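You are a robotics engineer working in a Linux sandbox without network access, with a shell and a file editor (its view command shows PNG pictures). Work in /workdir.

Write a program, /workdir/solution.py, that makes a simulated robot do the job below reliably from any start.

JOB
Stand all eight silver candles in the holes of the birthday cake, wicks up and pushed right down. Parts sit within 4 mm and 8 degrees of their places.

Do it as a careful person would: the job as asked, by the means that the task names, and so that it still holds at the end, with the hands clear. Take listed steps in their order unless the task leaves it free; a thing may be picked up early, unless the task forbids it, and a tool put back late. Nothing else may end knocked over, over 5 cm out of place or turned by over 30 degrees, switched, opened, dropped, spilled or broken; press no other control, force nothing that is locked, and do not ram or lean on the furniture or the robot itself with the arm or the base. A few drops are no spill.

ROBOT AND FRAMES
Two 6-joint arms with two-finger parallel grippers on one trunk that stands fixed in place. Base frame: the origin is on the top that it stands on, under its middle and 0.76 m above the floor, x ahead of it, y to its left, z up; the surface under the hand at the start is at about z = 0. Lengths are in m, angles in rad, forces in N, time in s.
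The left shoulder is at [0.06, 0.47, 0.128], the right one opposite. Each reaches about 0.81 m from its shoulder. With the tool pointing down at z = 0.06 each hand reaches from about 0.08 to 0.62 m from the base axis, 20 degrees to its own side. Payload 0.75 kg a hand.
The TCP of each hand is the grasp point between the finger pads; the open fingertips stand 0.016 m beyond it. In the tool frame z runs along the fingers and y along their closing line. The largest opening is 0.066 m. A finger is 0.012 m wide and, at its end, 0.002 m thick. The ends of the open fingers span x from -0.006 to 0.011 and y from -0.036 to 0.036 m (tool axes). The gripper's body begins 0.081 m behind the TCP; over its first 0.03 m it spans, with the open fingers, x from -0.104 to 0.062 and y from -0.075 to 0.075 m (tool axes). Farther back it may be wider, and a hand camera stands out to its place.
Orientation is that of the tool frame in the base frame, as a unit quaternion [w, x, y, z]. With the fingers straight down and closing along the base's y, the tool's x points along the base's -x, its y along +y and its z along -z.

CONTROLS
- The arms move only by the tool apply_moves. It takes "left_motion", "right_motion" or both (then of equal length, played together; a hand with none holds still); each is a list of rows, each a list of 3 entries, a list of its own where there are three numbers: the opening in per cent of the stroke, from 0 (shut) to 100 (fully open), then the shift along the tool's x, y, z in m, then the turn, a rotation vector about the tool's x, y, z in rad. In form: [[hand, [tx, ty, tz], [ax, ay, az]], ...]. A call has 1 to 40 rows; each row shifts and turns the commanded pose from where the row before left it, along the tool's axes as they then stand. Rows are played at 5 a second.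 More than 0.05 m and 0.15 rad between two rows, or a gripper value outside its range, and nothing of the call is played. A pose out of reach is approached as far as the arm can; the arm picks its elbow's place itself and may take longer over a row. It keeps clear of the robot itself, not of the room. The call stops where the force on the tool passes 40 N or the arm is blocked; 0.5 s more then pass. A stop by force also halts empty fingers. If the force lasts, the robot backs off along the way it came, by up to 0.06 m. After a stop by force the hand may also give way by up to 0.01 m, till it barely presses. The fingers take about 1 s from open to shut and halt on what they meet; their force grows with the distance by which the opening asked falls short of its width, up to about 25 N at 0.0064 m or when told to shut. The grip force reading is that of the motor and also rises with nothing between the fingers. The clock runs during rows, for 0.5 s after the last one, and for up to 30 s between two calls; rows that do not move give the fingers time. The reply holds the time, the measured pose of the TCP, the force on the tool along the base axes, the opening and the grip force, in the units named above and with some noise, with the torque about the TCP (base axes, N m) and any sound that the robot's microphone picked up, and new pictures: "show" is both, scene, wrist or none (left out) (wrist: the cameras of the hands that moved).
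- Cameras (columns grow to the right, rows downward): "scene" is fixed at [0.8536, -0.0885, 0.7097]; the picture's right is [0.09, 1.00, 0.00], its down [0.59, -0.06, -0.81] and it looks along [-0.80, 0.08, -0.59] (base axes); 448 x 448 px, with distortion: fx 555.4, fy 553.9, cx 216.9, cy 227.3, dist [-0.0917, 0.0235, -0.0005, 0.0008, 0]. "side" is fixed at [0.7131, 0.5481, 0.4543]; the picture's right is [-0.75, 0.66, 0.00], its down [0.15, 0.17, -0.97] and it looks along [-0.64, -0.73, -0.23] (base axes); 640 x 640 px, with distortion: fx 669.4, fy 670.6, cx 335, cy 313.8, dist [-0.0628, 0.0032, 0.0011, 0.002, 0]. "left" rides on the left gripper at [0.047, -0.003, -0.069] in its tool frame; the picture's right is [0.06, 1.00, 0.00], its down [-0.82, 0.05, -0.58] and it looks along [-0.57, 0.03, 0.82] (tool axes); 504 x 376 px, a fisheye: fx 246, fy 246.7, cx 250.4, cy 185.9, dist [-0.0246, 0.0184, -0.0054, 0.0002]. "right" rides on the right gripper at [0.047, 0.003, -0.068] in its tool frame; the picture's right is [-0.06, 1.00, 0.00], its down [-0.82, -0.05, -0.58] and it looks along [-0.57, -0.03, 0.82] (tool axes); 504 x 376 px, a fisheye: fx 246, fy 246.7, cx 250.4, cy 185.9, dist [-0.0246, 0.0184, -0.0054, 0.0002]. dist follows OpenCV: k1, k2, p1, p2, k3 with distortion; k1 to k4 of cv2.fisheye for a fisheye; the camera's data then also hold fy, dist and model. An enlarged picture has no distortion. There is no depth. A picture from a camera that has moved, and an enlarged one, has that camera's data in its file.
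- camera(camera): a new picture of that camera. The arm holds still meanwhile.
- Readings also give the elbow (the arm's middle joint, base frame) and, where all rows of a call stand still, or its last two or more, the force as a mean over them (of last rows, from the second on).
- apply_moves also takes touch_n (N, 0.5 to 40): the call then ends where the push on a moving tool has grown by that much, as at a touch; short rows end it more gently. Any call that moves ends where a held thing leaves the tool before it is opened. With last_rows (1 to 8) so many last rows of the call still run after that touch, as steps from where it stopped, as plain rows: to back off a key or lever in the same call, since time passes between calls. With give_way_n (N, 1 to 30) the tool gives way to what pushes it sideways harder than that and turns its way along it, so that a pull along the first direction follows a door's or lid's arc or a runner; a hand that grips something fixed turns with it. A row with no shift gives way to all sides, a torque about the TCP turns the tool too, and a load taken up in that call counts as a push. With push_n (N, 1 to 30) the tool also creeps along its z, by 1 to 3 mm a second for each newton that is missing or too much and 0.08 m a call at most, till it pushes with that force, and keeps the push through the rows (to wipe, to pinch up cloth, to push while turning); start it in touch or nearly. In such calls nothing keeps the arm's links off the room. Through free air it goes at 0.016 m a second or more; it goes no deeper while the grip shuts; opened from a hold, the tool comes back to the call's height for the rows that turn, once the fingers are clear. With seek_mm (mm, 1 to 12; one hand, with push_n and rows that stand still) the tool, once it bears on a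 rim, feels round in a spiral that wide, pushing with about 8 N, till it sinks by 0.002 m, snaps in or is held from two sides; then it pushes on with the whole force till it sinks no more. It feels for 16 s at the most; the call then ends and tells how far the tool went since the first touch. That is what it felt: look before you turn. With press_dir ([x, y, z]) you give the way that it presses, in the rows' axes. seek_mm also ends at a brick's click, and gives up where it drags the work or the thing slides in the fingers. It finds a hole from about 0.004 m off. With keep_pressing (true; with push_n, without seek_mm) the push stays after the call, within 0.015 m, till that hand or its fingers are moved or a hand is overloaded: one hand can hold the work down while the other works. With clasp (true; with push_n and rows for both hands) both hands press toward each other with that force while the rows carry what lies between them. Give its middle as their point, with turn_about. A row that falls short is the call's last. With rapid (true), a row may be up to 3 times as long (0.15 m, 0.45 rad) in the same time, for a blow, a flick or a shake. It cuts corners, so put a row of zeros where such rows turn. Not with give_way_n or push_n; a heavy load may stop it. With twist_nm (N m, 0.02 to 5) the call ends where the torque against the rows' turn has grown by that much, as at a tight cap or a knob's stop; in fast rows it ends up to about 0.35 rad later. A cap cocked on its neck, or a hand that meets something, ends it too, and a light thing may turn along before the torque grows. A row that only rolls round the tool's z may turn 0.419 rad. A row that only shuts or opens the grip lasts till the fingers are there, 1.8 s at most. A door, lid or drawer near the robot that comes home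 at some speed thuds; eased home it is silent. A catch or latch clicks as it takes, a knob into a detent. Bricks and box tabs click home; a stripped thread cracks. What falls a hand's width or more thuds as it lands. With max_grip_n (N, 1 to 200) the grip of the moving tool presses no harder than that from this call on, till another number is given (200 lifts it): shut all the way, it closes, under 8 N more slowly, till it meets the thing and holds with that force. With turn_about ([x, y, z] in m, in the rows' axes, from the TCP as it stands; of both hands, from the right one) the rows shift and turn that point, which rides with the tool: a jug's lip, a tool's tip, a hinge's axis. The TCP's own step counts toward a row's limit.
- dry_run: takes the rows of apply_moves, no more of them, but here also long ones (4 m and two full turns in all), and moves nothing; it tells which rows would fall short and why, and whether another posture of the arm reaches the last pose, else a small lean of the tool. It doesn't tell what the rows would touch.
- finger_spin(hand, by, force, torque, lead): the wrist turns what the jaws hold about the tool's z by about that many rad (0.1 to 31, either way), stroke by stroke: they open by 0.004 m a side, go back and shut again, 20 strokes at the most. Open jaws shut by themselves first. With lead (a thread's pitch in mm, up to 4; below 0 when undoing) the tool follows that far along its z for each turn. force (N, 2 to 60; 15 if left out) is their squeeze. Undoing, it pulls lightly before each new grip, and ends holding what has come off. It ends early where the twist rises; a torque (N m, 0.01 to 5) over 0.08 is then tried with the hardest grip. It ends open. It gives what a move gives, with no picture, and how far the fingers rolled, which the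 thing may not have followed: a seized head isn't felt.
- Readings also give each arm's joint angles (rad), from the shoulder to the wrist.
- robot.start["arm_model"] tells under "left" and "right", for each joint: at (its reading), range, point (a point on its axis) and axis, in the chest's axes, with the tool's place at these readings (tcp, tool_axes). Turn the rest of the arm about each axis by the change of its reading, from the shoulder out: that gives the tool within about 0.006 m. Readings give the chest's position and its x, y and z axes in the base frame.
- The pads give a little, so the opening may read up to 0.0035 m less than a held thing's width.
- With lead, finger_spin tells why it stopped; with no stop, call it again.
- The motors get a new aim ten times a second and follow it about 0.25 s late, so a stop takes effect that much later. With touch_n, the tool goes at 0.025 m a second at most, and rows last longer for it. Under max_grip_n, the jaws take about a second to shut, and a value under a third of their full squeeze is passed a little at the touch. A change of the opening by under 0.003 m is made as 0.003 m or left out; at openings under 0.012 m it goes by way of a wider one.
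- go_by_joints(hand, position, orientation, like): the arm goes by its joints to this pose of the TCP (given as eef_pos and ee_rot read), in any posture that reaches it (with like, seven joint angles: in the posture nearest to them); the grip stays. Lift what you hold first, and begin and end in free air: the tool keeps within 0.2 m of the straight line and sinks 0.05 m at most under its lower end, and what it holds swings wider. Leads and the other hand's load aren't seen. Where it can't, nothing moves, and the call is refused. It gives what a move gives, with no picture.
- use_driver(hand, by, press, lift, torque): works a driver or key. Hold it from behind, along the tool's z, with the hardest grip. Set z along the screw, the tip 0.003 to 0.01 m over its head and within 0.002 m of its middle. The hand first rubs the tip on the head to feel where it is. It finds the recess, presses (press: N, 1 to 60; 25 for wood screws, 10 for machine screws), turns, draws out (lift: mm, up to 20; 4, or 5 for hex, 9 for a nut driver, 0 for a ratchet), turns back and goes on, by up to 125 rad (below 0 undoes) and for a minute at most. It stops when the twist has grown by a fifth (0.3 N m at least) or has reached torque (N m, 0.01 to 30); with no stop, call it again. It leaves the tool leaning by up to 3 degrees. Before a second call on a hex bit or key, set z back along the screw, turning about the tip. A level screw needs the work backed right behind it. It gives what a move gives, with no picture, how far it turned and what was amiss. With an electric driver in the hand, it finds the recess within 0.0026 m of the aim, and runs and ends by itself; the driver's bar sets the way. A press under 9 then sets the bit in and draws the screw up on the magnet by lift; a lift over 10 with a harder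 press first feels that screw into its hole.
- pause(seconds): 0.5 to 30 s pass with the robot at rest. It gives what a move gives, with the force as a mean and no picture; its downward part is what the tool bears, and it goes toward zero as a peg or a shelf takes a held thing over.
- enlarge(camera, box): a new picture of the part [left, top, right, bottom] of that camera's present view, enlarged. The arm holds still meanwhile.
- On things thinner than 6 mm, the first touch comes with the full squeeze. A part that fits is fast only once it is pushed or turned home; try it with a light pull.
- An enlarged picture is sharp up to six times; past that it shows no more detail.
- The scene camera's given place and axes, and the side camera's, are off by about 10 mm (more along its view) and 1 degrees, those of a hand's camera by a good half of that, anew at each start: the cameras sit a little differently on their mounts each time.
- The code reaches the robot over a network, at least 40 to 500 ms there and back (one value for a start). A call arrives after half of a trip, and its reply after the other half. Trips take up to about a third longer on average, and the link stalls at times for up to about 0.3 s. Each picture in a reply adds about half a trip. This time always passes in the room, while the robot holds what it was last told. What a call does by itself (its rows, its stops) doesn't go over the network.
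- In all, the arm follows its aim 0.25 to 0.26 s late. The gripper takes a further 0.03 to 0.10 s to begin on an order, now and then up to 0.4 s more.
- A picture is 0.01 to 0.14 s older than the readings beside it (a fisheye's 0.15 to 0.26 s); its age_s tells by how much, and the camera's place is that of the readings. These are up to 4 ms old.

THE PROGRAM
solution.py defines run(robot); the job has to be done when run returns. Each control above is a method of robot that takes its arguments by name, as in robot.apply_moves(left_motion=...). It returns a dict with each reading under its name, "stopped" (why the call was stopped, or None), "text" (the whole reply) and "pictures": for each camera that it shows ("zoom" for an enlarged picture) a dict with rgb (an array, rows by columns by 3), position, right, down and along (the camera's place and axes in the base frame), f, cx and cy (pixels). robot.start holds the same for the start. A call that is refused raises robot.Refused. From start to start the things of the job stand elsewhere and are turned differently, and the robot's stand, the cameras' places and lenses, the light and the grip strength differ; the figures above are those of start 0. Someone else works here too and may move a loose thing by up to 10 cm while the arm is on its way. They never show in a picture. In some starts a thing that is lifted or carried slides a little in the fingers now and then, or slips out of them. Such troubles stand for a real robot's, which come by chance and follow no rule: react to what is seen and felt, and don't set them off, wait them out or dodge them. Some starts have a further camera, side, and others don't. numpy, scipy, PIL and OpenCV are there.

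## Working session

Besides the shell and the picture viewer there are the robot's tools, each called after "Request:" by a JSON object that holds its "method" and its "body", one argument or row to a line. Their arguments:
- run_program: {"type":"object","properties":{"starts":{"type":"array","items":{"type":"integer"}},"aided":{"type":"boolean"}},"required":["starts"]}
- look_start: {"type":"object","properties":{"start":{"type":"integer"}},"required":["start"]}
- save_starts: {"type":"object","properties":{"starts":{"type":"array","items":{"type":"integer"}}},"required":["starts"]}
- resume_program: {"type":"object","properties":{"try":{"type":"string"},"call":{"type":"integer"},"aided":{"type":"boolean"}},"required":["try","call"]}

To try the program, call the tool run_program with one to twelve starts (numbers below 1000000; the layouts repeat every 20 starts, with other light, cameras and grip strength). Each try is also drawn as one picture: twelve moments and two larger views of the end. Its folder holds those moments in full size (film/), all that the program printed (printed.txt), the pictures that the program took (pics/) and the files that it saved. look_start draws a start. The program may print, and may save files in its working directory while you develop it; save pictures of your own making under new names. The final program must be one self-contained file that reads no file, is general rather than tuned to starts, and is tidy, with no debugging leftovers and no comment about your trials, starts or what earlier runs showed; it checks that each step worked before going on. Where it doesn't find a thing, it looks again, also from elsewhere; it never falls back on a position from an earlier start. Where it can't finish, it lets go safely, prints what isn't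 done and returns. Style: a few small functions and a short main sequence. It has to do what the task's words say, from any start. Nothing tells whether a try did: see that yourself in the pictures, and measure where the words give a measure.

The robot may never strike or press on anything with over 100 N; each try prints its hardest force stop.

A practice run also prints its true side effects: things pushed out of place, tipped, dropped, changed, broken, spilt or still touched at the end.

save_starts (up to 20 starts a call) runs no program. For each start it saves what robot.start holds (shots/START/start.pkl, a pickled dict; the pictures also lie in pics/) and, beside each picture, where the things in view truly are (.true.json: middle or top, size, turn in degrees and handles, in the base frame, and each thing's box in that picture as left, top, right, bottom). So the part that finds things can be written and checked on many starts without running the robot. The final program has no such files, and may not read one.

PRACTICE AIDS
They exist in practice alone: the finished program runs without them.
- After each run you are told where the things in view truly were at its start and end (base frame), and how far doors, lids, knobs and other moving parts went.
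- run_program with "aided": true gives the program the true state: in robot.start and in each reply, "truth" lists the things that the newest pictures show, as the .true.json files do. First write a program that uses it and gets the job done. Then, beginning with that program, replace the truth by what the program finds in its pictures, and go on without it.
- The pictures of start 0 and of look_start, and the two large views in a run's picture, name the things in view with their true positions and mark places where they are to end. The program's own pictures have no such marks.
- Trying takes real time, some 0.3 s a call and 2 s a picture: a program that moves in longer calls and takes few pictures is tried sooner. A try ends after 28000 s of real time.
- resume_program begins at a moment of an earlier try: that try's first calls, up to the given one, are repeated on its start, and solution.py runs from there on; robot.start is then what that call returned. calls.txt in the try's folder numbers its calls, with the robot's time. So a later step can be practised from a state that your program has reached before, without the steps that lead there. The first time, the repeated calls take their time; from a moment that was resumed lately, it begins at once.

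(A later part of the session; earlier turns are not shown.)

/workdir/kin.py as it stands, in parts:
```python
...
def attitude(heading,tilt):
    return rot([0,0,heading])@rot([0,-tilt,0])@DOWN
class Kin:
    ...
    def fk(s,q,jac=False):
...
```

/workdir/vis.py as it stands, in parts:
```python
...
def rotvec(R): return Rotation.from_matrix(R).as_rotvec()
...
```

```bash
cd /workdir; cat > an2.py <<'EOF'
from vis import *
from kin import Kin
from scipy.optimize import least_squares
np.set_printoptions(precision=2,suppress=True,linewidth=200)
for st in (0,9,12):
    log,c,S=pickle.load(open(f'an1_{st}.pkl','rb'))
    for side in('right','left'):
        k=Kin(S,side); L=[l for l in log if l['side']==side and l['tag'] in('pose','h0') and l['e']>10.5]
        def res(x):
            out=[]
            for l in L:
                p,R,J,_=k.fk(l['q'],True); J=J[:,[0,1,3,4,5,6]]
                d=J@x[:6]; w=d[3:]+l['R']@x[6:9]; dt=d[:3]+np.cross(d[3:],l['nomt']-l['p'])+l['R']@x[9:12]+x[12:15]
                out.append(np.r_[(l['tc']-l['nomt']-dt)*1e3,(rotvec(l['Rc']@l['nomR'].T)-w)*180/np.pi*3])
            return np.r_[np.concatenate(out),x[:6]/0.04,x[6:9]/0.007,x[9:12]/0.003,x[12:]/0.001]
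        r=least_squares(res,np.zeros(15)); e=r.fun[:-15].reshape(-1,6)/[1,1,1,3,3,3]
        print(st,side,len(L),'dq deg',np.degrees(r.x[:6]),'mount',np.degrees(r.x[6:9]),r.x[9:12]*1e3,r.x[12:]*1e3,'rms',e.std(0))
log,c,S=pickle.load(open(f'an1_9.pkl','rb'))
H=[l for l in log if l['tag'] in('h0','hys')]; l0=H[0]; A=np.array([[-.707,.707,0],[.707,.707,0],[0,0,1]])
tip=l0['nomR'].T@(l0['p']-[0,0,.08]-l0['nomt'])
f=lambda R,t:t+R@tip
for l in H:
    print(A@(l['cp']-l0['cp'])*1e3,'read',A@(l['p']-l0['p'])*1e3,'tip read',A@(f(l['nomR'],l['nomt'])-f(l0['nomR'],l0['nomt']))*1e3,'tip true',A@(f(l['Rc'],l['tc'])-f(l0['Rc'],l0['tc']))*1e3,'f',A@l['f'])
EOF
python3 an2.py
```

```text
0 right 17 dq deg [-0.21  0.13  0.18  0.76  0.28 -0.24] mount [-0.28 -0.46 -0.01] [-3.    0.13  3.44] [-0.23 -0.44 -0.49] rms [0.35 0.41 0.52 0.08 0.09 0.11]
0 left 15 dq deg [ 0.19  0.85 -0.54 -1.09  2.   -0.5 ] mount [-0.59 -0.11  0.1 ] [-3.08 -5.53  4.79] [-0.3  -0.17 -0.14] rms [0.44 0.33 0.72 0.08 0.11 0.07]
9 right 15 dq deg [ 0.86 -0.15  0.39 -2.27 -0.69  5.82] mount [ 0.02 -0.02  0.05] [-3.56  8.43 -1.37] [-0.78 -0.02 -0.34] rms [0.49 0.32 0.95 0.14 0.14 0.09]
9 left 8 dq deg [-0.19 -0.76  0.87  0.17 -0.09 -2.43] mount [-0.17  0.03  0.08] [ 4.14 -0.77 -6.31] [-0.19  0.2   0.05] rms [0.62 0.48 0.54 0.05 0.06 0.09]
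12 right 13 dq deg [-0.49 -0.61  0.18  2.07 -1.19  3.11] mount [-0.43  0.36  0.09] [ 1.83  0.3  -4.24] [-1.16 -1.23 -0.47] rms [0.56 0.65 1.57 0.11 0.11 0.08]
12 left 15 dq deg [-0.25 -0.43  0.29  1.79 -1.21 -0.77] mount [-0.27 -0.31  0.04] [-4.37 -1.21  7.18] [-0.75  0.48 -0.71] rms [0.45 0.4  0.74 0.1  0.16 0.1 ]
[0. 0. 0.] read [0. 0. 0.] tip read [0. 0. 0.] tip true [0. 0. 0.] f [-0.71  8.34  3.2 ]
[ 2. -0.  0.] read [ 1.13  0.   -0.1 ] tip read [ 1.52 -0.    0.31] tip true [ 1.39 -0.03 -0.02] f [-1.27  5.23  1.7 ]
[ 4. -0.  0.] read [ 2.76 -0.21 -0.8 ] tip read [ 2.86 -0.22 -0.71] tip true [ 2.69 -0.03 -0.95] f [-0.64  7.42  2.3 ]
[ 6. -0.  0.] read [ 5.02 -0.21 -0.9 ] tip read [ 5.33 -0.2  -0.66] tip true [ 5.14 -0.3  -0.88] f [-1.13  7.07  1.7 ]
[ 8. -0.  0.] read [ 6.72 -0.07 -1.3 ] tip read [ 6.72 -0.06 -1.13] tip true [ 6.49 -0.06 -1.37] f [-1.2   6.86  2.6 ]
[10. -0.  0.] read [ 8.91  0.   -1.4 ] tip read [ 8.95 -0.26 -1.09] tip true [ 9.13 -0.18 -1.04] f [-1.48  5.59  0.2 ]
[ 8. -0.  0.] read [ 8.98 -0.21 -1.3 ] tip read [ 8.93 -0.44 -1.05] tip true [ 9.11 -0.31 -1.11] f [-0.21  5.73  1.7 ]
[ 6. -0.  0.] read [ 7.56 -0.64 -0.9 ] tip read [ 7.52 -0.58 -0.7 ] tip true [ 7.42 -0.53 -1.1 ] f [ 0.21  4.17 -0.4 ]
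[ 4. -0.  0.] read [ 5.23 -0.85 -0.7 ] tip read [ 4.78 -0.62 -0.4 ] tip true [ 5.05 -0.82 -0.56] f [-0.14  2.55 -0.9 ]
[ 2. -0.  0.] read [ 3.82 -0.85 -0.4 ] tip read [ 3.53 -0.87  0.08] tip true [ 3.45 -0.79 -0.37] f [ 1.06  1.34 -2.  ]
[0. 0. 0.] read [ 1.84 -1.13  0.  ] tip read [ 1.91 -1.06  0.25] tip true [ 1.65 -0.85 -0.07] f [-0.28  1.13 -0.9 ]
[-2.  0.  0.] read [ 0.21 -1.2   0.5 ] tip read [ 0.11 -0.82  0.84] tip true [-0.   -0.9   0.27] f [ 1.06 -0.21 -1.4 ]
[-4.  0.  0.] read [-2.47 -1.34  0.6 ] tip read [-2.26 -1.09  1.01] tip true [-2.37 -1.25  0.69] f [ 0.28  2.26 -0.2 ]
[-6.  0.  0.] read [-4.81 -1.7   0.9 ] tip read [-5.05 -1.05  1.01] tip true [-5.08 -1.29  0.6 ] f [-0.07 -0.21 -1.1 ]
[-4.  0.  0.] read [-4.52 -2.12  0.7 ] tip read [-4.46 -1.92  1.05] tip true [-4.64 -1.93  0.58] f [ 0.35  0.07 -2.6 ]
[-2.  0.  0.] read [-2.62 -2.05  1.  ] tip read [-2.54 -1.74  0.94] tip true [-2.77 -1.7   0.72] f [-1.06 -1.77 -1.7 ]
[0. 0. 0.] read [-0.28 -1.84  1.1 ] tip read [-0.56 -1.43  1.3 ] tip true [-0.55 -1.53  1.12] f [-0.21 -1.34 -0.7 ]
[-0.  2.  0.] read [-0.57 -1.27  1.5 ] tip read [-0.58 -1.17  1.9 ] tip true [-0.61 -1.24  1.68] f [ 0.49 -3.75 -3.5 ]
[-0.  4.  0.] read [-0.42  0.14  2.2 ] tip read [-0.55  0.48  2.64] tip true [-0.53  0.43  2.65] f [-0.14 -5.09 -3.1 ]
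[-0.  6.  0.] read [-0.49  1.63  1.8 ] tip read [-0.48  1.97  2.08] tip true [-0.4   1.76  2.45] f [-0.07 -4.45 -2.9 ]
[-0.  8.  0.] read [-0.49  3.46  2.4 ] tip read [-0.64  3.84  2.56] tip true [-0.63  3.91  2.72] f [-0.21 -5.44 -3.8 ]
[-0. 10.  0.] read [-0.57  6.22  2.9 ] tip read [-0.53  6.84  3.36] tip true [-0.61  7.12  3.22] f [ 0.57 -5.66 -3.5 ]
[-0.  8.  0.] read [-0.57  6.22  2.9 ] tip read [-0.46  6.91  3.36] tip true [-0.41  7.16  3.37] f [-0.71  1.13 -0.2 ]
[-0.  6.  0.] read [-0.21  6.01  1.6 ] tip read [-0.13  6.14  1.58] tip true [-0.04  6.3   1.77] f [-1.13  6.36  3.  ]
[-0.  4.  0.] read [-0.14  5.23 -0.1 ] tip read [0.13 5.03 0.38] tip true [ 0.04  5.21 -0.15] f [-0.28  6.22  1.7 ]
[-0.  2.  0.] read [ 0.14  3.25 -1.  ] tip read [ 0.36  3.   -0.85] tip true [ 0.22  3.02 -1.21] f [-1.48  7.    2.2 ]
[0. 0. 0.] read [ 0.49  1.34 -0.6 ] tip read [ 0.39  1.2  -0.55] tip true [ 0.38  1.12 -0.45] f [-0.57  7.21  1.4 ]
[ 0. -2.  0.] read [ 0.78 -0.92 -0.4 ] tip read [ 0.58 -1.18  0.08] tip true [ 0.53 -1.01 -0.22] f [-0.28  6.79  2.5 ]
[ 0. -4.  0.] read [ 0.99 -2.97 -1.1 ] tip read [ 0.75 -2.84 -0.93] tip true [ 0.62 -2.98 -1.09] f [-0.99  6.79  2.8 ]
[ 0. -6.  0.] read [ 1.13 -5.66 -0.6 ] tip read [ 0.95 -5.79 -0.35] tip true [ 1.02 -5.8  -0.62] f [-0.14  7.49  1.  ]
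[ 0. -4.  0.] read [ 1.13 -5.66 -0.4 ] tip read [ 0.94 -5.87 -0.1 ] tip true [ 1.14 -5.94 -0.01] f [-0.71 -0.57 -1.3 ]
[ 0. -2.  0.] read [ 1.06 -5.3   0.3 ] tip read [ 1.01 -5.41  0.49] tip true [ 0.79 -5.32  0.13] f [ 0.85 -3.82 -3.3 ]
[0. 0. 0.] read [ 1.06 -3.46  1.4 ] tip read [ 0.66 -3.03  1.89] tip true [ 0.51 -3.    1.36] f [ 0.99 -5.37 -2.9 ]
[0. 0. 2.] read [ 0.85 -2.83  4.2 ] tip read [ 0.56 -2.21  4.45] tip true [ 0.51 -2.28  4.12] f [ 0.35 -5.44 -3.1 ]
[0. 0. 4.] read [ 1.06 -3.18  5.  ] tip read [ 0.99 -2.66  5.25] tip true [ 0.49 -2.57  4.7 ] f [ 0.57 -4.1  -3.1 ]
[0. 0. 6.] read [ 1.27 -3.11  6.2 ] tip read [ 0.92 -2.85  6.61] tip true [ 0.75 -2.89  6.56] f [ 0.99 -4.24 -3.1 ]
[0. 0. 8.] read [ 0.99 -2.97  8.3 ] tip read [ 0.88 -2.79  8.58] tip true [ 0.67 -2.74  8.53] f [ 0.14 -4.24 -3.3 ]
[ 0.  0. 10.] read [ 1.41 -2.97 10.6 ] tip read [ 1.08 -2.76 10.71] tip true [ 0.58 -2.51 10.4 ] f [-0.   -3.96 -4.2 ]
[0. 0. 8.] read [ 1.27 -2.83 10.8 ] tip read [ 1.06 -2.57 10.85] tip true [ 0.55 -2.28 10.88] f [-0.28 -2.26 -0.8 ]
[0. 0. 6.] read [ 1.06 -1.91 11.2 ] tip read [ 0.82 -1.25 11.57] tip true [ 0.4  -1.17 11.35] f [-0.42  1.41  3.  ]
[0. 0. 4.] read [ 0.78 -1.91  9.9 ] tip read [ 0.71 -1.23  9.93] tip true [ 0.36 -1.19  9.91] f [-0.35  1.91  3.  ]
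[0. 0. 2.] read [ 0.64 -2.05  7.5 ] tip read [ 0.53 -1.26  7.97] tip true [ 0.2  -1.22  7.6 ] f [-0.35  2.47  3.4 ]
[0. 0. 0.] read [ 0.71 -1.98  5.8 ] tip read [ 0.62 -1.09  5.79] tip true [ 0.21 -1.15  5.7 ] f [-0.49  1.63  3.1 ]
[ 0.  0. -2.] read [ 0.49 -1.48  4.4 ] tip read [ 0.36 -0.68  4.55] tip true [ 0.19 -0.82  4.24] f [0.28 1.41 2.3 ]
[ 0.  0. -4.] read [ 0.57 -1.56  2.1 ] tip read [ 0.17 -0.82  2.23] tip true [ 0.41 -0.97  2.34] f [1.27 1.27 3.5 ]
[ 0.  0. -6.] read [ 0.28 -1.7  -0.3 ] tip read [ 0.2  -1.13 -0.49] tip true [ 0.24 -1.2  -0.64] f [0.   0.99 4.  ]
[ 0.  0. -4.] read [ 0.35 -1.77 -0.5 ] tip read [ 0.37 -1.38 -0.68] tip true [ 0.43 -1.47 -0.73] f [-0.07 -2.9  -1.3 ]
[ 0.  0. -2.] read [ 0.78 -2.33 -0.4 ] tip read [ 0.81 -2.23 -0.32] tip true [ 0.65 -2.27 -0.64] f [ 0.49 -3.75 -4.4 ]
[0. 0. 0.] read [ 0.71 -2.55  1.1 ] tip read [ 0.71 -2.25  1.02] tip true [ 0.52 -2.25  1.01] f [-0.71 -3.39 -2.8 ]
```

```bash
cd /workdir
cat > clear.py <<'EOF'
from lib import *; from kin import *
from scipy.spatial import cKDTree
np.set_printoptions(precision=1,suppress=True,linewidth=220)
def dense(P,step=0.003):
    P=np.array(P,float); s=np.r_[0,np.cumsum(np.linalg.norm(np.diff(P,axis=0),axis=1))]; t=np.linspace(0,s[-1],int(s[-1]/step)+2)
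    return np.c_[[np.interp(t,s,P[:,i]) for i in range(3)]].T
P1=dense([(0.026,v/1e3,z/1e3) for v,z in[(-12,191),(-14,215),(-18,235),(-23,253),(-33,271),(-47,293),(-62,309),(-75,317),(-88,319.5),(-102,317),(-109,312),(-113,302),(-117,286),(-117,250)]])
P2=dense([(0.026,v/1e3,z/1e3) for v,z in[(26,191),(28,215),(32,235),(38,250),(47,265),(58,280),(70,292),(82,302),(94,307),(106,309),(120,307),(131,302),(139,282),(139,241)]])
P3=dense([(u/1e3,0.004,z/1e3) for u,z in[(59,191),(61,240),(70,290),(85,330),(100,340),(115,335),(123,310),(123,275)]])
ball=np.array([[1,0,0],[-1,0,0],[0,1,0],[0,-1,0]])*0.006
WIRE=np.vstack([P1,P2,P3,P1[-3]+ball,P2[-3]+ball])
HOLES=dict(A=(-73.0,-31.2),B=(-72.6,38.3),C=(-40.6,-65),D=(-40.4,2.8),E=(-40.6,71.1),F=(1,-77.2),G=(2.2,83),H=(48.8,-65.2))
def boxes(g):
    B=[((-25,25),(-75,75),(-103,-77)),((-28,25),(-30,30),(-215,-95)),((-104,-60),(-21,21),(-140,-98)),((-60,0),(-15,15),(-140,-125)),((20,64),(-9,9),(-90,-68)),((-20,20),(-g/2-29,g/2+29),(-78,-60))]
    for z in np.arange(-60,16,4):
        x=np.interp(z,[-60,-50,16],[-26,-28,-5]),np.interp(z,[-60,-50,-38,16],[28,28,19,6]); y=g/2+np.interp(z,[-60,-35,16],[28,25,2])
        B.append((x,(-y,y),(z,z+4)))
    return np.array(B)/1e3
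def clearance(pts,p,R,g=6):
    B=boxes(g); L=(pts-p)@R
    d=np.maximum(np.maximum(B[None,:,:,0]-L[:,None],L[:,None]-B[None,:,:,1]),0)
    return np.linalg.norm(d,axis=2).min()
def reach(p,R,side=-1):
    return np.linalg.norm(p-0.1997*R[:,2]-[0.06,0.47*side,0.128])
if __name__=='__main__':
  heads=np.arange(-10,131,10)
  for name in 'HFG':
    h=np.array(HOLES[name])/1e3
    for g in (0.06,0.08,0.10):
        print(name,'g',g,'heads',heads)
        for t in (35,45,55,65):
            row=[]
            for hd in heads:
                R=attitude(np.radians(hd),np.radians(t))
                c=min(clearance(WIRE,np.r_[h,z+g],R,w) for z,w in((0.168,14),(0.18,6),(0.2,6)))
                r=reach(np.r_[h+[.47,-.07],0.2+g],R)
                row.append('%3d%s'%(c*1e3,'*' if r>0.6 else '+' if r>0.585 else ' '))
            print('  t',t,' '.join(row))
EOF
python3 clear.py
```

```text
H g 0.06 heads [-10   0  10  20  30  40  50  60  70  80  90 100 110 120 130]
  t 35   0    0    0    0    0    0    0    0    0    0    0+   0*   0*   0*   2*
  t 45   0    0    0    0    0    0    0    0    0    0    0    0+   0*   5*  10*
  t 55   0    0    0    0    0    0    0    0    0    0    0    0    0+   6*  13*
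  t 65   0    0    0    1    0    0    0    0    0    0    0    0    0+   6*  13*
H g 0.08 heads [-10   0  10  20  30  40  50  60  70  80  90 100 110 120 130]
  t 35   0+   0    0    0    0    0    0    0    0    0    0+   0*   0*   0*   1*
  t 45   0    0    0    0    0    0    0    0    0    0    0    0+   0*   1*   5*
  t 55   0    0    0    0    0    0    0    0    0    0    0    0    0*   5*   9*
  t 65   0    0    0    0    0    0    0    0    0    0    0    0    0+   7*  14*
H g 0.1 heads [-10   0  10  20  30  40  50  60  70  80  90 100 110 120 130]
  t 35   0+   0+   0    0    0    0    0    0    0    0+   0*   0*   0*   0*   0*
  t 45   0    0    0    0    0    0    0    0    0    0    0+   0*   0*   0*   4*
  t 55   0    0    0    0    0    0    0    0    0    0    0    0+   0*   4*   8*
  t 65   0    0    0    0    0    0    0    0    0    0    0    0    1*   8*   7*
F g 0.06 heads [-10   0  10  20  30  40  50  60  70  80  90 100 110 120 130]
  t 35  18   19   16   14   13    9    5    2    0    0    0    0    0    0+   0*
  t 45  23   23   19   16   14   11    8    3    0    0    0    0    0    0+   0*
  t 55  26   26   23   19   15   12    8    3    0    0    0    0    0    0    0*
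  t 65  26   28   26   22   17   13    8    4    0    0    0    0    0    0    0+
F g 0.08 heads [-10   0  10  20  30  40  50  60  70  80  90 100 110 120 130]
  t 35  16   19   18   14   10    6    3    0    0    0    0    0    0+   0*   0*
  t 45  18   21   21   19   15   11    7    3    0    0    0    0    0    0+   0*
  t 55  21   22   23   22   20   15   11    6    0    0    0    0    0    0+   0*
  t 65  22   23   23   23   21   17   12    6    0    0    0    0    0    0    0*
F g 0.1 heads [-10   0  10  20  30  40  50  60  70  80  90 100 110 120 130]
  t 35  13   15   14   12    9    5    1    0    0    0    0    0+   0*   0*   0*
  t 45  14   15   16   14   12   10    6    2    0    0    0    0    0+   0*   0*
  t 55  14   15   15   16   14   12    9    5    0    0    0    0    0    0+   0*
  t 65  14   14   14   14   15   14   12    7    2    0    0    0    0    0+   0*
G g 0.06 heads [-10   0  10  20  30  40  50  60  70  80  90 100 110 120 130]
  t 35  19*  18*  15*  11*   8*   4*   0+   0*   0*   0*   0*   0*   0*   0*   0*
  t 45  22*  20*  18+  15   12    9    4    1    0    0+   0*   0*   0*   0*   0*
  t 55  24*  22+  20   18   15   12    8    0    0    0    0    0+   0*   0*   0*
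  t 65  24*  23   22   20   18   15   11    0    0    0    0    0    0*   0*   0*
G g 0.08 heads [-10   0  10  20  30  40  50  60  70  80  90 100 110 120 130]
  t 35  15*  14*  12*  10*   7*   2*   0*   0*   0*   0*   0*   0*   0*   0*   0*
  t 45  16*  14*  13*  11+  10    7    3    0    0    0+   0*   0*   0*   0*   0*
  t 55  15*  14*  13   12   11   10    6    2    0    0    0+   0*   0*   0*   0*
  t 65  14*  14+  13   13   12   11   10    0    0    0    0    0+   0*   0*   0*
G g 0.1 heads [-10   0  10  20  30  40  50  60  70  80  90 100 110 120 130]
  t 35  11*  10*   9*   8*   6*   4*   1*   0*   0*   0*   0*   0*   0*   0*   0*
  t 45   9*   8*   8*   8*   8+   6+   4    2+   0+   0*   0*   0*   0*   0*   0*
  t 55   7*   7*   6+   7    7    8    6    3    1    0    0+   0*   0*   0*   0*
  t 65   6*   6+   5    5    6    7    8    5    2    0    0    0+   0*   0*   0*
```

```bash
cd /workdir && ls && cat kin.py dev.py lib.py
```

```text
__pycache__
an1.py
an1_0.pkl
an1_12.pkl
an1_9.pkl
an2.py
ba.pkl
ba0.py
ba1.py
ba2.py
cake.py
clear.py
dev.py
kin.py
lib.py
mont.py
pics
runs
shots
solution.py
start0
views.pkl
vis.py
viz
import numpy as np
from scipy.spatial.transform import Rotation as Rot
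def rot(v): return Rot.from_rotvec(v).as_matrix()
def quat2R(q): return Rot.from_quat([q[1],q[2],q[3],q[0]]).as_matrix()
def R2quat(R):
    q=Rot.from_matrix(R).as_quat(); return [float(q[3]),float(q[0]),float(q[1]),float(q[2])]
DOWN=np.diag([-1.,1,-1])
def attitude(heading,tilt):
    return rot([0,0,heading])@rot([0,-tilt,0])@DOWN
class Kin:
    def __init__(s,start,side):
        m=start['arm_model'][side]
        s.at=np.array(m['at']); s.range=np.array(m['range']); s.pt=np.array(m['point'])+start['chest position']; s.ax=np.array(m['axis'])
        s.tcp=np.array(m['tcp'])+start['chest position']; s.R=np.array(m['tool_axes']).T
        u,_,v=np.linalg.svd(s.R); s.R=u@v
    def fk(s,q,jac=False):
        R=np.eye(3); t=np.zeros(3); P=[];A=[]
        for i in range(7):
            P.append(R@s.pt[i]+t); A.append(R@s.ax[i])
            Ri=rot(s.ax[i]*(q[i]-s.at[i]))
            t=t+R@(s.pt[i]-Ri@s.pt[i]); R=R@Ri
        p=R@s.tcp+t
        if jac:
            P=np.array(P);A=np.array(A)
            return p,R@s.R,np.vstack([np.cross(A,p-P).T,A.T]),P
        return p,R@s.R
    def ik(s,p,R,q0=None):
        q=np.array(s.at if q0 is None else q0,float)
        for it in range(100):
            a,B,J,_=s.fk(q,True)
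            e=np.r_[p-a,0.2*Rot.from_matrix(R@B.T).as_rotvec()]
            if np.linalg.norm(e)<1e-5: break
            J=J*np.array([1,1,1,.2,.2,.2])[:,None]
            dq=J.T@np.linalg.solve(J@J.T+1e-4*np.eye(6),e)
            q=np.clip(q+dq*min(1,0.3/np.abs(dq).max()),s.range[:,0],s.range[:,1])
        return q,np.linalg.norm(e)
import numpy as np, pickle, os
from kin import *
np.set_printoptions(precision=4,suppress=True,linewidth=200)
class Arm:
    def __init__(s,robot,side):
        s.robot=robot; s.side=side; s.kin=Kin(robot.start,side) if 'arm_model' in robot.start else None
        s.read(robot.start); s.cp=s.p.copy(); s.cR=s.R.copy(); s.open=100.0
    def read(s,r):
        s.last=r
        s.p=np.array(r[s.side+'_eef_pos']); s.q=np.array(r[s.side+'_joint angles']); s.R=quat2R(r[s.side+'_ee_rot'])
        s.f=np.array(r[s.side+'_ft_force']); s.w=r[s.side+'_grip_width']
    def rows(s,p,R,step=0.02,turn=0.08):
        d=np.array(p)-s.cp; w=Rot.from_matrix(s.cR.T@R).as_rotvec()
        n=int(max(1,np.ceil(np.linalg.norm(d)/step),np.ceil(np.linalg.norm(w)/turn)))
        rows=[]
        for i in range(n):
            rows.append([s.open,(s.cR.T@d/n).tolist(),(w/n).tolist()]); s.cR=s.cR@rot(w/n)
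        s.cp=np.array(p,float)
        return rows
    def play(s,rows,**kw):
        for i in range(0,len(rows),40):
            r=s.robot.apply_moves(**{s.side+'_motion':rows[i:i+40]},**kw); s.read(r)
            if r['stopped']: print('STOPPED',r['stopped']); break
        return r
    def go(s,p,R=None,step=0.02,turn=0.08,**kw):
        return s.play(s.rows(p,s.cR if R is None else R,step,turn),**kw)
    def grip(s,o,**kw):
        s.open=float(o); return s.play([[s.open,[0,0,0],[0,0,0]]],**kw)
    def report(s,tag=''):
        print(tag,s.side,'t',s.last['time'],'p',s.p,'err mm',(s.p-s.cp)*1e3,'rot deg',np.degrees(Rot.from_matrix(s.R@s.cR.T).as_rotvec()).round(2),'q',s.q,'f',s.f,'w',s.w,s.last[s.side+'_grip_force'])
def att(h,t): return attitude(np.radians(h),np.radians(t))
import numpy as np, cv2, json, pickle
def project(p, P):
    P=np.asarray(P,float); sh=P.shape[:-1]
    d=P.reshape(-1,3)-np.asarray(p['position'])
    x=d@np.asarray(p['right']); y=d@np.asarray(p['down']); z=d@np.asarray(p['along'])
    k=p.get('dist'); fy=p.get('fy',p['f'])
    if p.get('model')=='fisheye':
        r=np.hypot(x,y); th=np.arctan2(r,z); t2=th*th
        td=th*(1+t2*(k[0]+t2*(k[1]+t2*(k[2]+t2*k[3]))))
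        s=td/np.maximum(r,1e-12); u=x*s; v=y*s
    else:
        u=x/z; v=y/z
        if k is not None:
            r2=u*u+v*v; rad=1+r2*(k[0]+r2*(k[1]+r2*k[4]))
            u,v=u*rad+2*k[2]*u*v+k[3]*(r2+2*u*u), v*rad+k[2]*(r2+2*v*v)+2*k[3]*u*v
    return np.stack([u*p['f']+p['cx'],v*fy+p['cy']],-1).reshape(sh+(2,))
def rectify(p,c,z,half=0.13,res=0.0006):
    n=int(2*half/res); a=(np.arange(n)-n/2)*res
    X,Y=np.meshgrid(c[0]+a,c[1]+a,indexing='ij')
    uv=project(p,np.stack([X,Y,np.full_like(X,z)],-1)).astype(np.float32)
    return cv2.remap(p['rgb'],uv[...,0],uv[...,1],cv2.INTER_CUBIC)
def start(i): return pickle.load(open(f'/workdir/shots/{i}/start.pkl','rb'))
def truth(i):
    T={}
    for cam in ['scene','side','left','right']:
        try:
            for t in json.load(open(f'/workdir/shots/{i}/pics/000_{cam}.true.json'))['things']:
                T[(t['name'],tuple(t['centre']))]=t
        except FileNotFoundError: pass
    return list(T.values())
```

```bash
cd /workdir && cat vis.py clear.py an2.py && cat solution.py
```

```text
import numpy as np, cv2, pickle
from scipy import ndimage
from scipy.spatial import cKDTree
from scipy.spatial.transform import Rotation
_V,_P,_rad,_cnt=pickle.load(open('/workdir/ba.pkl','rb'))
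PEARLS=_P[_cnt>=9]; RAD=_rad[_cnt>=9]
UP=np.array([0.,0,1])
def rot(v): return Rotation.from_rotvec(v).as_matrix()
def rotvec(R): return Rotation.from_matrix(R).as_rotvec()
def unit(v): return v/np.linalg.norm(v,axis=-1,keepdims=True)
class View:
    def __init__(s,p):
        s.rgb=p['rgb']; s.f=np.array([p['f'],p.get('fy',p['f'])]); s.c=np.array([p['cx'],p['cy']])
        s.fisheye=p.get('model')=='fisheye'; s.k=p.get('dist')
        s.R=np.array([p['right'],p['down'],p['along']]).T; s.t=np.array(p['position'])
    def bend(s,th):
        return np.polyval([*s.k[::-1],1],th*th)
    def project(s,P):
        d=(np.asarray(P)-s.t)@s.R
        if s.fisheye:
            r=np.maximum(np.hypot(d[...,0],d[...,1]),1e-9); th=np.arctan2(r,d[...,2]); k=th*s.bend(th)/r
        else:
            k=1/np.maximum(d[...,2],1e-6)
            if s.k is not None:
                r2=np.minimum((d[...,0]**2+d[...,1]**2)*k*k,1); k=k*(1+s.k[0]*r2+s.k[1]*r2*r2)
        return d[...,:2]*k[...,None]*s.f+s.c
    def local(s,uv):
        m=(np.asarray(uv,float)-s.c)/s.f
        if not s.fisheye: return unit(np.concatenate([m,np.ones_like(m[...,:1])],-1))
        td=np.maximum(np.linalg.norm(m,axis=-1,keepdims=True),1e-9); th=td
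        for _ in range(5): th=td/s.bend(th)
        return np.concatenate([m*np.sin(th)/td,np.cos(th)],-1)
    def rays(s,uv): return s.local(uv)@s.R.T
    def sample(s,P,im=None):
        uv=s.project(P).astype(np.float32); sh=uv.shape[:-1]; uv=uv.reshape(-1,sh[-1],2)
        im=s.rgb if im is None else im
        return cv2.remap(im,uv[...,0],uv[...,1],cv2.INTER_LINEAR).reshape(sh+im.shape[2:])
def white_spots(v):
    g=np.sqrt(v.rgb.min(2).astype(np.float32)/255)
    sig=np.geomspace(1.0,7,8)
    S=np.array([-s*s*cv2.Laplacian(cv2.GaussianBlur(g,(0,0),s),cv2.CV_32F) for s in sig])
    k,y,x=np.nonzero(((S==ndimage.maximum_filter(S,3))&(S>0.08))[:-1,3:-3,3:-3]); y=y+3; x=x+3
    m=lambda a,b:S[k,y+a,x+b]
    xx=m(0,1)+m(0,-1)-2*m(0,0); yy=m(1,0)+m(-1,0)-2*m(0,0); xy=(m(1,1)+m(-1,-1)-m(1,-1)-m(-1,1))/4
    gx=(m(0,1)-m(0,-1))/2; gy=(m(1,0)-m(-1,0))/2; det=xx*yy-xy*xy
    ok=det>0.19*(xx+yy)**2; det=np.where(ok,det,1)
    uv=np.c_[x-(yy*gx-xy*gy)/det,y-(xx*gy-xy*gx)/det][ok]
    return v.local(uv),sig[k[ok]]*1.414/v.f[0]
def skew(v): return np.cross(np.eye(3),v[...,None,:])
def fit_pearls(rays,size,R,t,tols=(5,5,4,3,2.5,2,1.5,1.2,1,1)):
    tree=cKDTree(rays)
    for tol in tols:
        d=PEARLS-t; rng=np.linalg.norm(d,axis=1); e=d/rng[:,None]; own=cKDTree(e@R)
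        gap,j=tree.query(e@R); gap*=rng*1e3
        ok=(gap<tol)&(own.query(rays[j])[1]==np.arange(len(e)))&(np.abs(np.log(size[j]*rng/RAD))<0.6)
        if tol<2: ok&=own.query(e@R,2)[0][:,1]*rng>1.6*RAD
        if ok.sum()<6: return 0,R,t,0
        e,w=e[ok],np.repeat(1/(1+(2.5*gap[ok]/tol)**2),3)
        J=np.concatenate([-skew(e),(np.eye(3)-e[:,:,None]*e[:,None])/rng[ok,None,None]],2).reshape(-1,6)
        x=np.linalg.solve(J.T@(J*w[:,None])+np.diag([1e-3]*3+[3e-2]*3)*tol/5,J.T@(w*(e-rays[j[ok]]@R.T).ravel()))
        R=rot(x[:3])@R; t=t+x[3:]
    return np.exp(-(gap[ok]/0.4)**2/2).sum(),R,t,ok.sum()
def locate_cake(v,spots=None):
    rays,size=white_spots(v) if spots is None else spots
    d=rays@v.R.T; h=v.t[2]-PEARLS[:,2].mean(); rng=h/np.maximum(-d[:,2],1e-3)
    Q=((d[:,0]+1j*d[:,1])*rng)[(rng*size>0.001)&(rng*size<0.005)&(rng<0.5)]
    if len(Q)<8: return 0,v.R,v.t,0
    cell=lambda z:(np.clip(z.real/0.001+500.5,0,999).astype(int),np.clip(z.imag/0.001+500.5,0,999).astype(int))
    im=np.ones((1000,1000),np.uint8); im[cell(Q)]=0
    K=np.exp(-(cv2.distanceTransform(im,cv2.DIST_L2,3)/3)**2); K=np.log((K+0.1)/(cv2.blur(K,(25,25))+0.1)); K=np.maximum(K,-0.3)
    P=PEARLS[:,0]+1j*PEARLS[:,1]; H=[]
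    i,j=np.nonzero(~np.eye(len(Q),dtype=bool))
    rs=np.random.default_rng(0)
    for a,b in [ab for ab in rs.integers(len(P),size=(150,2)) if abs(P[ab[0]]-P[ab[1]])>0.07][:60]:
        s=(Q[i]-Q[j])/(P[a]-P[b]); ok=np.abs(np.log(np.abs(s)))<0.2
        if not ok.any(): continue
        s=s[ok]; o=Q[i[ok]]-s*P[a]; sc=K[cell(s[:,None]*P+o[:,None])].sum(1)
        H+=[(sc[k],s[k],o[k]) for k in np.argsort(-sc)[:2]]
    H.sort(key=lambda x:-x[0])
    out=[fit_pearls(rays,size,rot(-np.angle(s)*UP)@v.R,np.array([(-o/s).real,(-o/s).imag,v.t[2]-h+h/abs(s)])) for _,s,o in H[:25]]
    return max(out,key=lambda r:r[0])
from lib import *; from kin import *
from scipy.spatial import cKDTree
np.set_printoptions(precision=1,suppress=True,linewidth=220)
def dense(P,step=0.003):
    P=np.array(P,float); s=np.r_[0,np.cumsum(np.linalg.norm(np.diff(P,axis=0),axis=1))]; t=np.linspace(0,s[-1],int(s[-1]/step)+2)
    return np.c_[[np.interp(t,s,P[:,i]) for i in range(3)]].T
P1=dense([(0.026,v/1e3,z/1e3) for v,z in[(-12,191),(-14,215),(-18,235),(-23,253),(-33,271),(-47,293),(-62,309),(-75,317),(-88,319.5),(-102,317),(-109,312),(-113,302),(-117,286),(-117,250)]])
P2=dense([(0.026,v/1e3,z/1e3) for v,z in[(26,191),(28,215),(32,235),(38,250),(47,265),(58,280),(70,292),(82,302),(94,307),(106,309),(120,307),(131,302),(139,282),(139,241)]])
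P3=dense([(u/1e3,0.004,z/1e3) for u,z in[(59,191),(61,240),(70,290),(85,330),(100,340),(115,335),(123,310),(123,275)]])
ball=np.array([[1,0,0],[-1,0,0],[0,1,0],[0,-1,0]])*0.006
WIRE=np.vstack([P1,P2,P3,P1[-3]+ball,P2[-3]+ball])
HOLES=dict(A=(-73.0,-31.2),B=(-72.6,38.3),C=(-40.6,-65),D=(-40.4,2.8),E=(-40.6,71.1),F=(1,-77.2),G=(2.2,83),H=(48.8,-65.2))
def boxes(g):
    B=[((-25,25),(-75,75),(-103,-77)),((-28,25),(-30,30),(-215,-95)),((-104,-60),(-21,21),(-140,-98)),((-60,0),(-15,15),(-140,-125)),((20,64),(-9,9),(-90,-68)),((-20,20),(-g/2-29,g/2+29),(-78,-60))]
    for z in np.arange(-60,16,4):
        x=np.interp(z,[-60,-50,16],[-26,-28,-5]),np.interp(z,[-60,-50,-38,16],[28,28,19,6]); y=g/2+np.interp(z,[-60,-35,16],[28,25,2])
        B.append((x,(-y,y),(z,z+4)))
    return np.array(B)/1e3
def clearance(pts,p,R,g=6):
    B=boxes(g); L=(pts-p)@R
    d=np.maximum(np.maximum(B[None,:,:,0]-L[:,None],L[:,None]-B[None,:,:,1]),0)
    return np.linalg.norm(d,axis=2).min()
def reach(p,R,side=-1):
    return np.linalg.norm(p-0.1997*R[:,2]-[0.06,0.47*side,0.128])
if __name__=='__main__':
  heads=np.arange(-10,131,10)
  for name in 'HFG':
    h=np.array(HOLES[name])/1e3
    for g in (0.06,0.08,0.10):
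        print(name,'g',g,'heads',heads)
        for t in (35,45,55,65):
            row=[]
            for hd in heads:
                R=attitude(np.radians(hd),np.radians(t))
                c=min(clearance(WIRE,np.r_[h,z+g],R,w) for z,w in((0.168,14),(0.18,6),(0.2,6)))
                r=reach(np.r_[h+[.47,-.07],0.2+g],R)
                row.append('%3d%s'%(c*1e3,'*' if r>0.6 else '+' if r>0.585 else ' '))
            print('  t',t,' '.join(row))
from vis import *
from kin import Kin
from scipy.optimize import least_squares
np.set_printoptions(precision=2,suppress=True,linewidth=200)
for st in (0,9,12):
    log,c,S=pickle.load(open(f'an1_{st}.pkl','rb'))
    for side in('right','left'):
        k=Kin(S,side); L=[l for l in log if l['side']==side and l['tag'] in('pose','h0') and l['e']>10.5]
        def res(x):
            out=[]
            for l in L:
                p,R,J,_=k.fk(l['q'],True); J=J[:,[0,1,3,4,5,6]]
                d=J@x[:6]; w=d[3:]+l['R']@x[6:9]; dt=d[:3]+np.cross(d[3:],l['nomt']-l['p'])+l['R']@x[9:12]+x[12:15]
                out.append(np.r_[(l['tc']-l['nomt']-dt)*1e3,(rotvec(l['Rc']@l['nomR'].T)-w)*180/np.pi*3])
            return np.r_[np.concatenate(out),x[:6]/0.04,x[6:9]/0.007,x[9:12]/0.003,x[12:]/0.001]
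        r=least_squares(res,np.zeros(15)); e=r.fun[:-15].reshape(-1,6)/[1,1,1,3,3,3]
        print(st,side,len(L),'dq deg',np.degrees(r.x[:6]),'mount',np.degrees(r.x[6:9]),r.x[9:12]*1e3,r.x[12:]*1e3,'rms',e.std(0))
log,c,S=pickle.load(open(f'an1_9.pkl','rb'))
H=[l for l in log if l['tag'] in('h0','hys')]; l0=H[0]; A=np.array([[-.707,.707,0],[.707,.707,0],[0,0,1]])
tip=l0['nomR'].T@(l0['p']-[0,0,.08]-l0['nomt'])
f=lambda R,t:t+R@tip
for l in H:
    print(A@(l['cp']-l0['cp'])*1e3,'read',A@(l['p']-l0['p'])*1e3,'tip read',A@(f(l['nomR'],l['nomt'])-f(l0['nomR'],l0['nomt']))*1e3,'tip true',A@(f(l['Rc'],l['tc'])-f(l0['Rc'],l0['tc']))*1e3,'f',A@l['f'])
import sys,os
sys.path.insert(0,'/workdir')
from dev import *
def run(robot):
    A={s:Arm(robot,s) for s in('right','left')}
    pk=[t for t in robot.start['truth'] if 'pick' in t['name'] and t['yaw']==90][0]
    c=np.array([0.47,pk['centre'][1]-0.08,0])
    log=[]; rng=np.random.default_rng(1)
    def shot(a,tag):
        r=robot.pause(seconds=0.5); a.read(r)
        p=robot.camera(camera=a.side)['pictures'][a.side]
        log.append(dict(tag=tag,side=a.side,pic=p,p=a.p.copy(),R=a.R.copy(),q=a.q.copy(),cp=a.cp.copy(),cR=a.cR.copy(),f=a.f.copy()))
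    A['left'].go([0.27,0.3,0.35],att(-20,20)); A['right'].go([0.27,-0.33,0.35],att(20,20))
    for side,sg in(('right',1),('left',-1)):
        a=A[side]; hs=sorted(rng.uniform(10,75,16))
        for h in hs:
            t=rng.uniform(15,50); d=rng.uniform(0.13,0.17); u=np.array([np.cos(np.radians(h)),sg*np.sin(np.radians(h)),0])
            p=c-d*u+[0,0,rng.uniform(0.29,0.35)]; p[0]=min(p[0],0.41)
            if a.kin.ik(p,att(sg*h,t),a.q)[1]>1e-3: continue
            a.go(p,att(sg*h,t)); shot(a,'pose')
        if side=='right':
            p=c+[-0.075,-0.06,0.29]; a.go(p,att(45,45)); shot(a,'h0')
            for ax in([-.707,.707,0],[.707,.707,0],[0,0,1]):
                for s in [2,2,2,2,2,-2,-2,-2,-2,-2,-2,-2,-2,2,2,2]:
                    a.go(a.cp+np.array(ax)*s*1e-3); shot(a,'hys')
        a.go([0.27,-sg*0.33,0.35],att(sg*20,20))
    pickle.dump((log,c,{k:v for k,v in robot.start.items() if k!='pictures'}),open('log.pkl','wb'))
```

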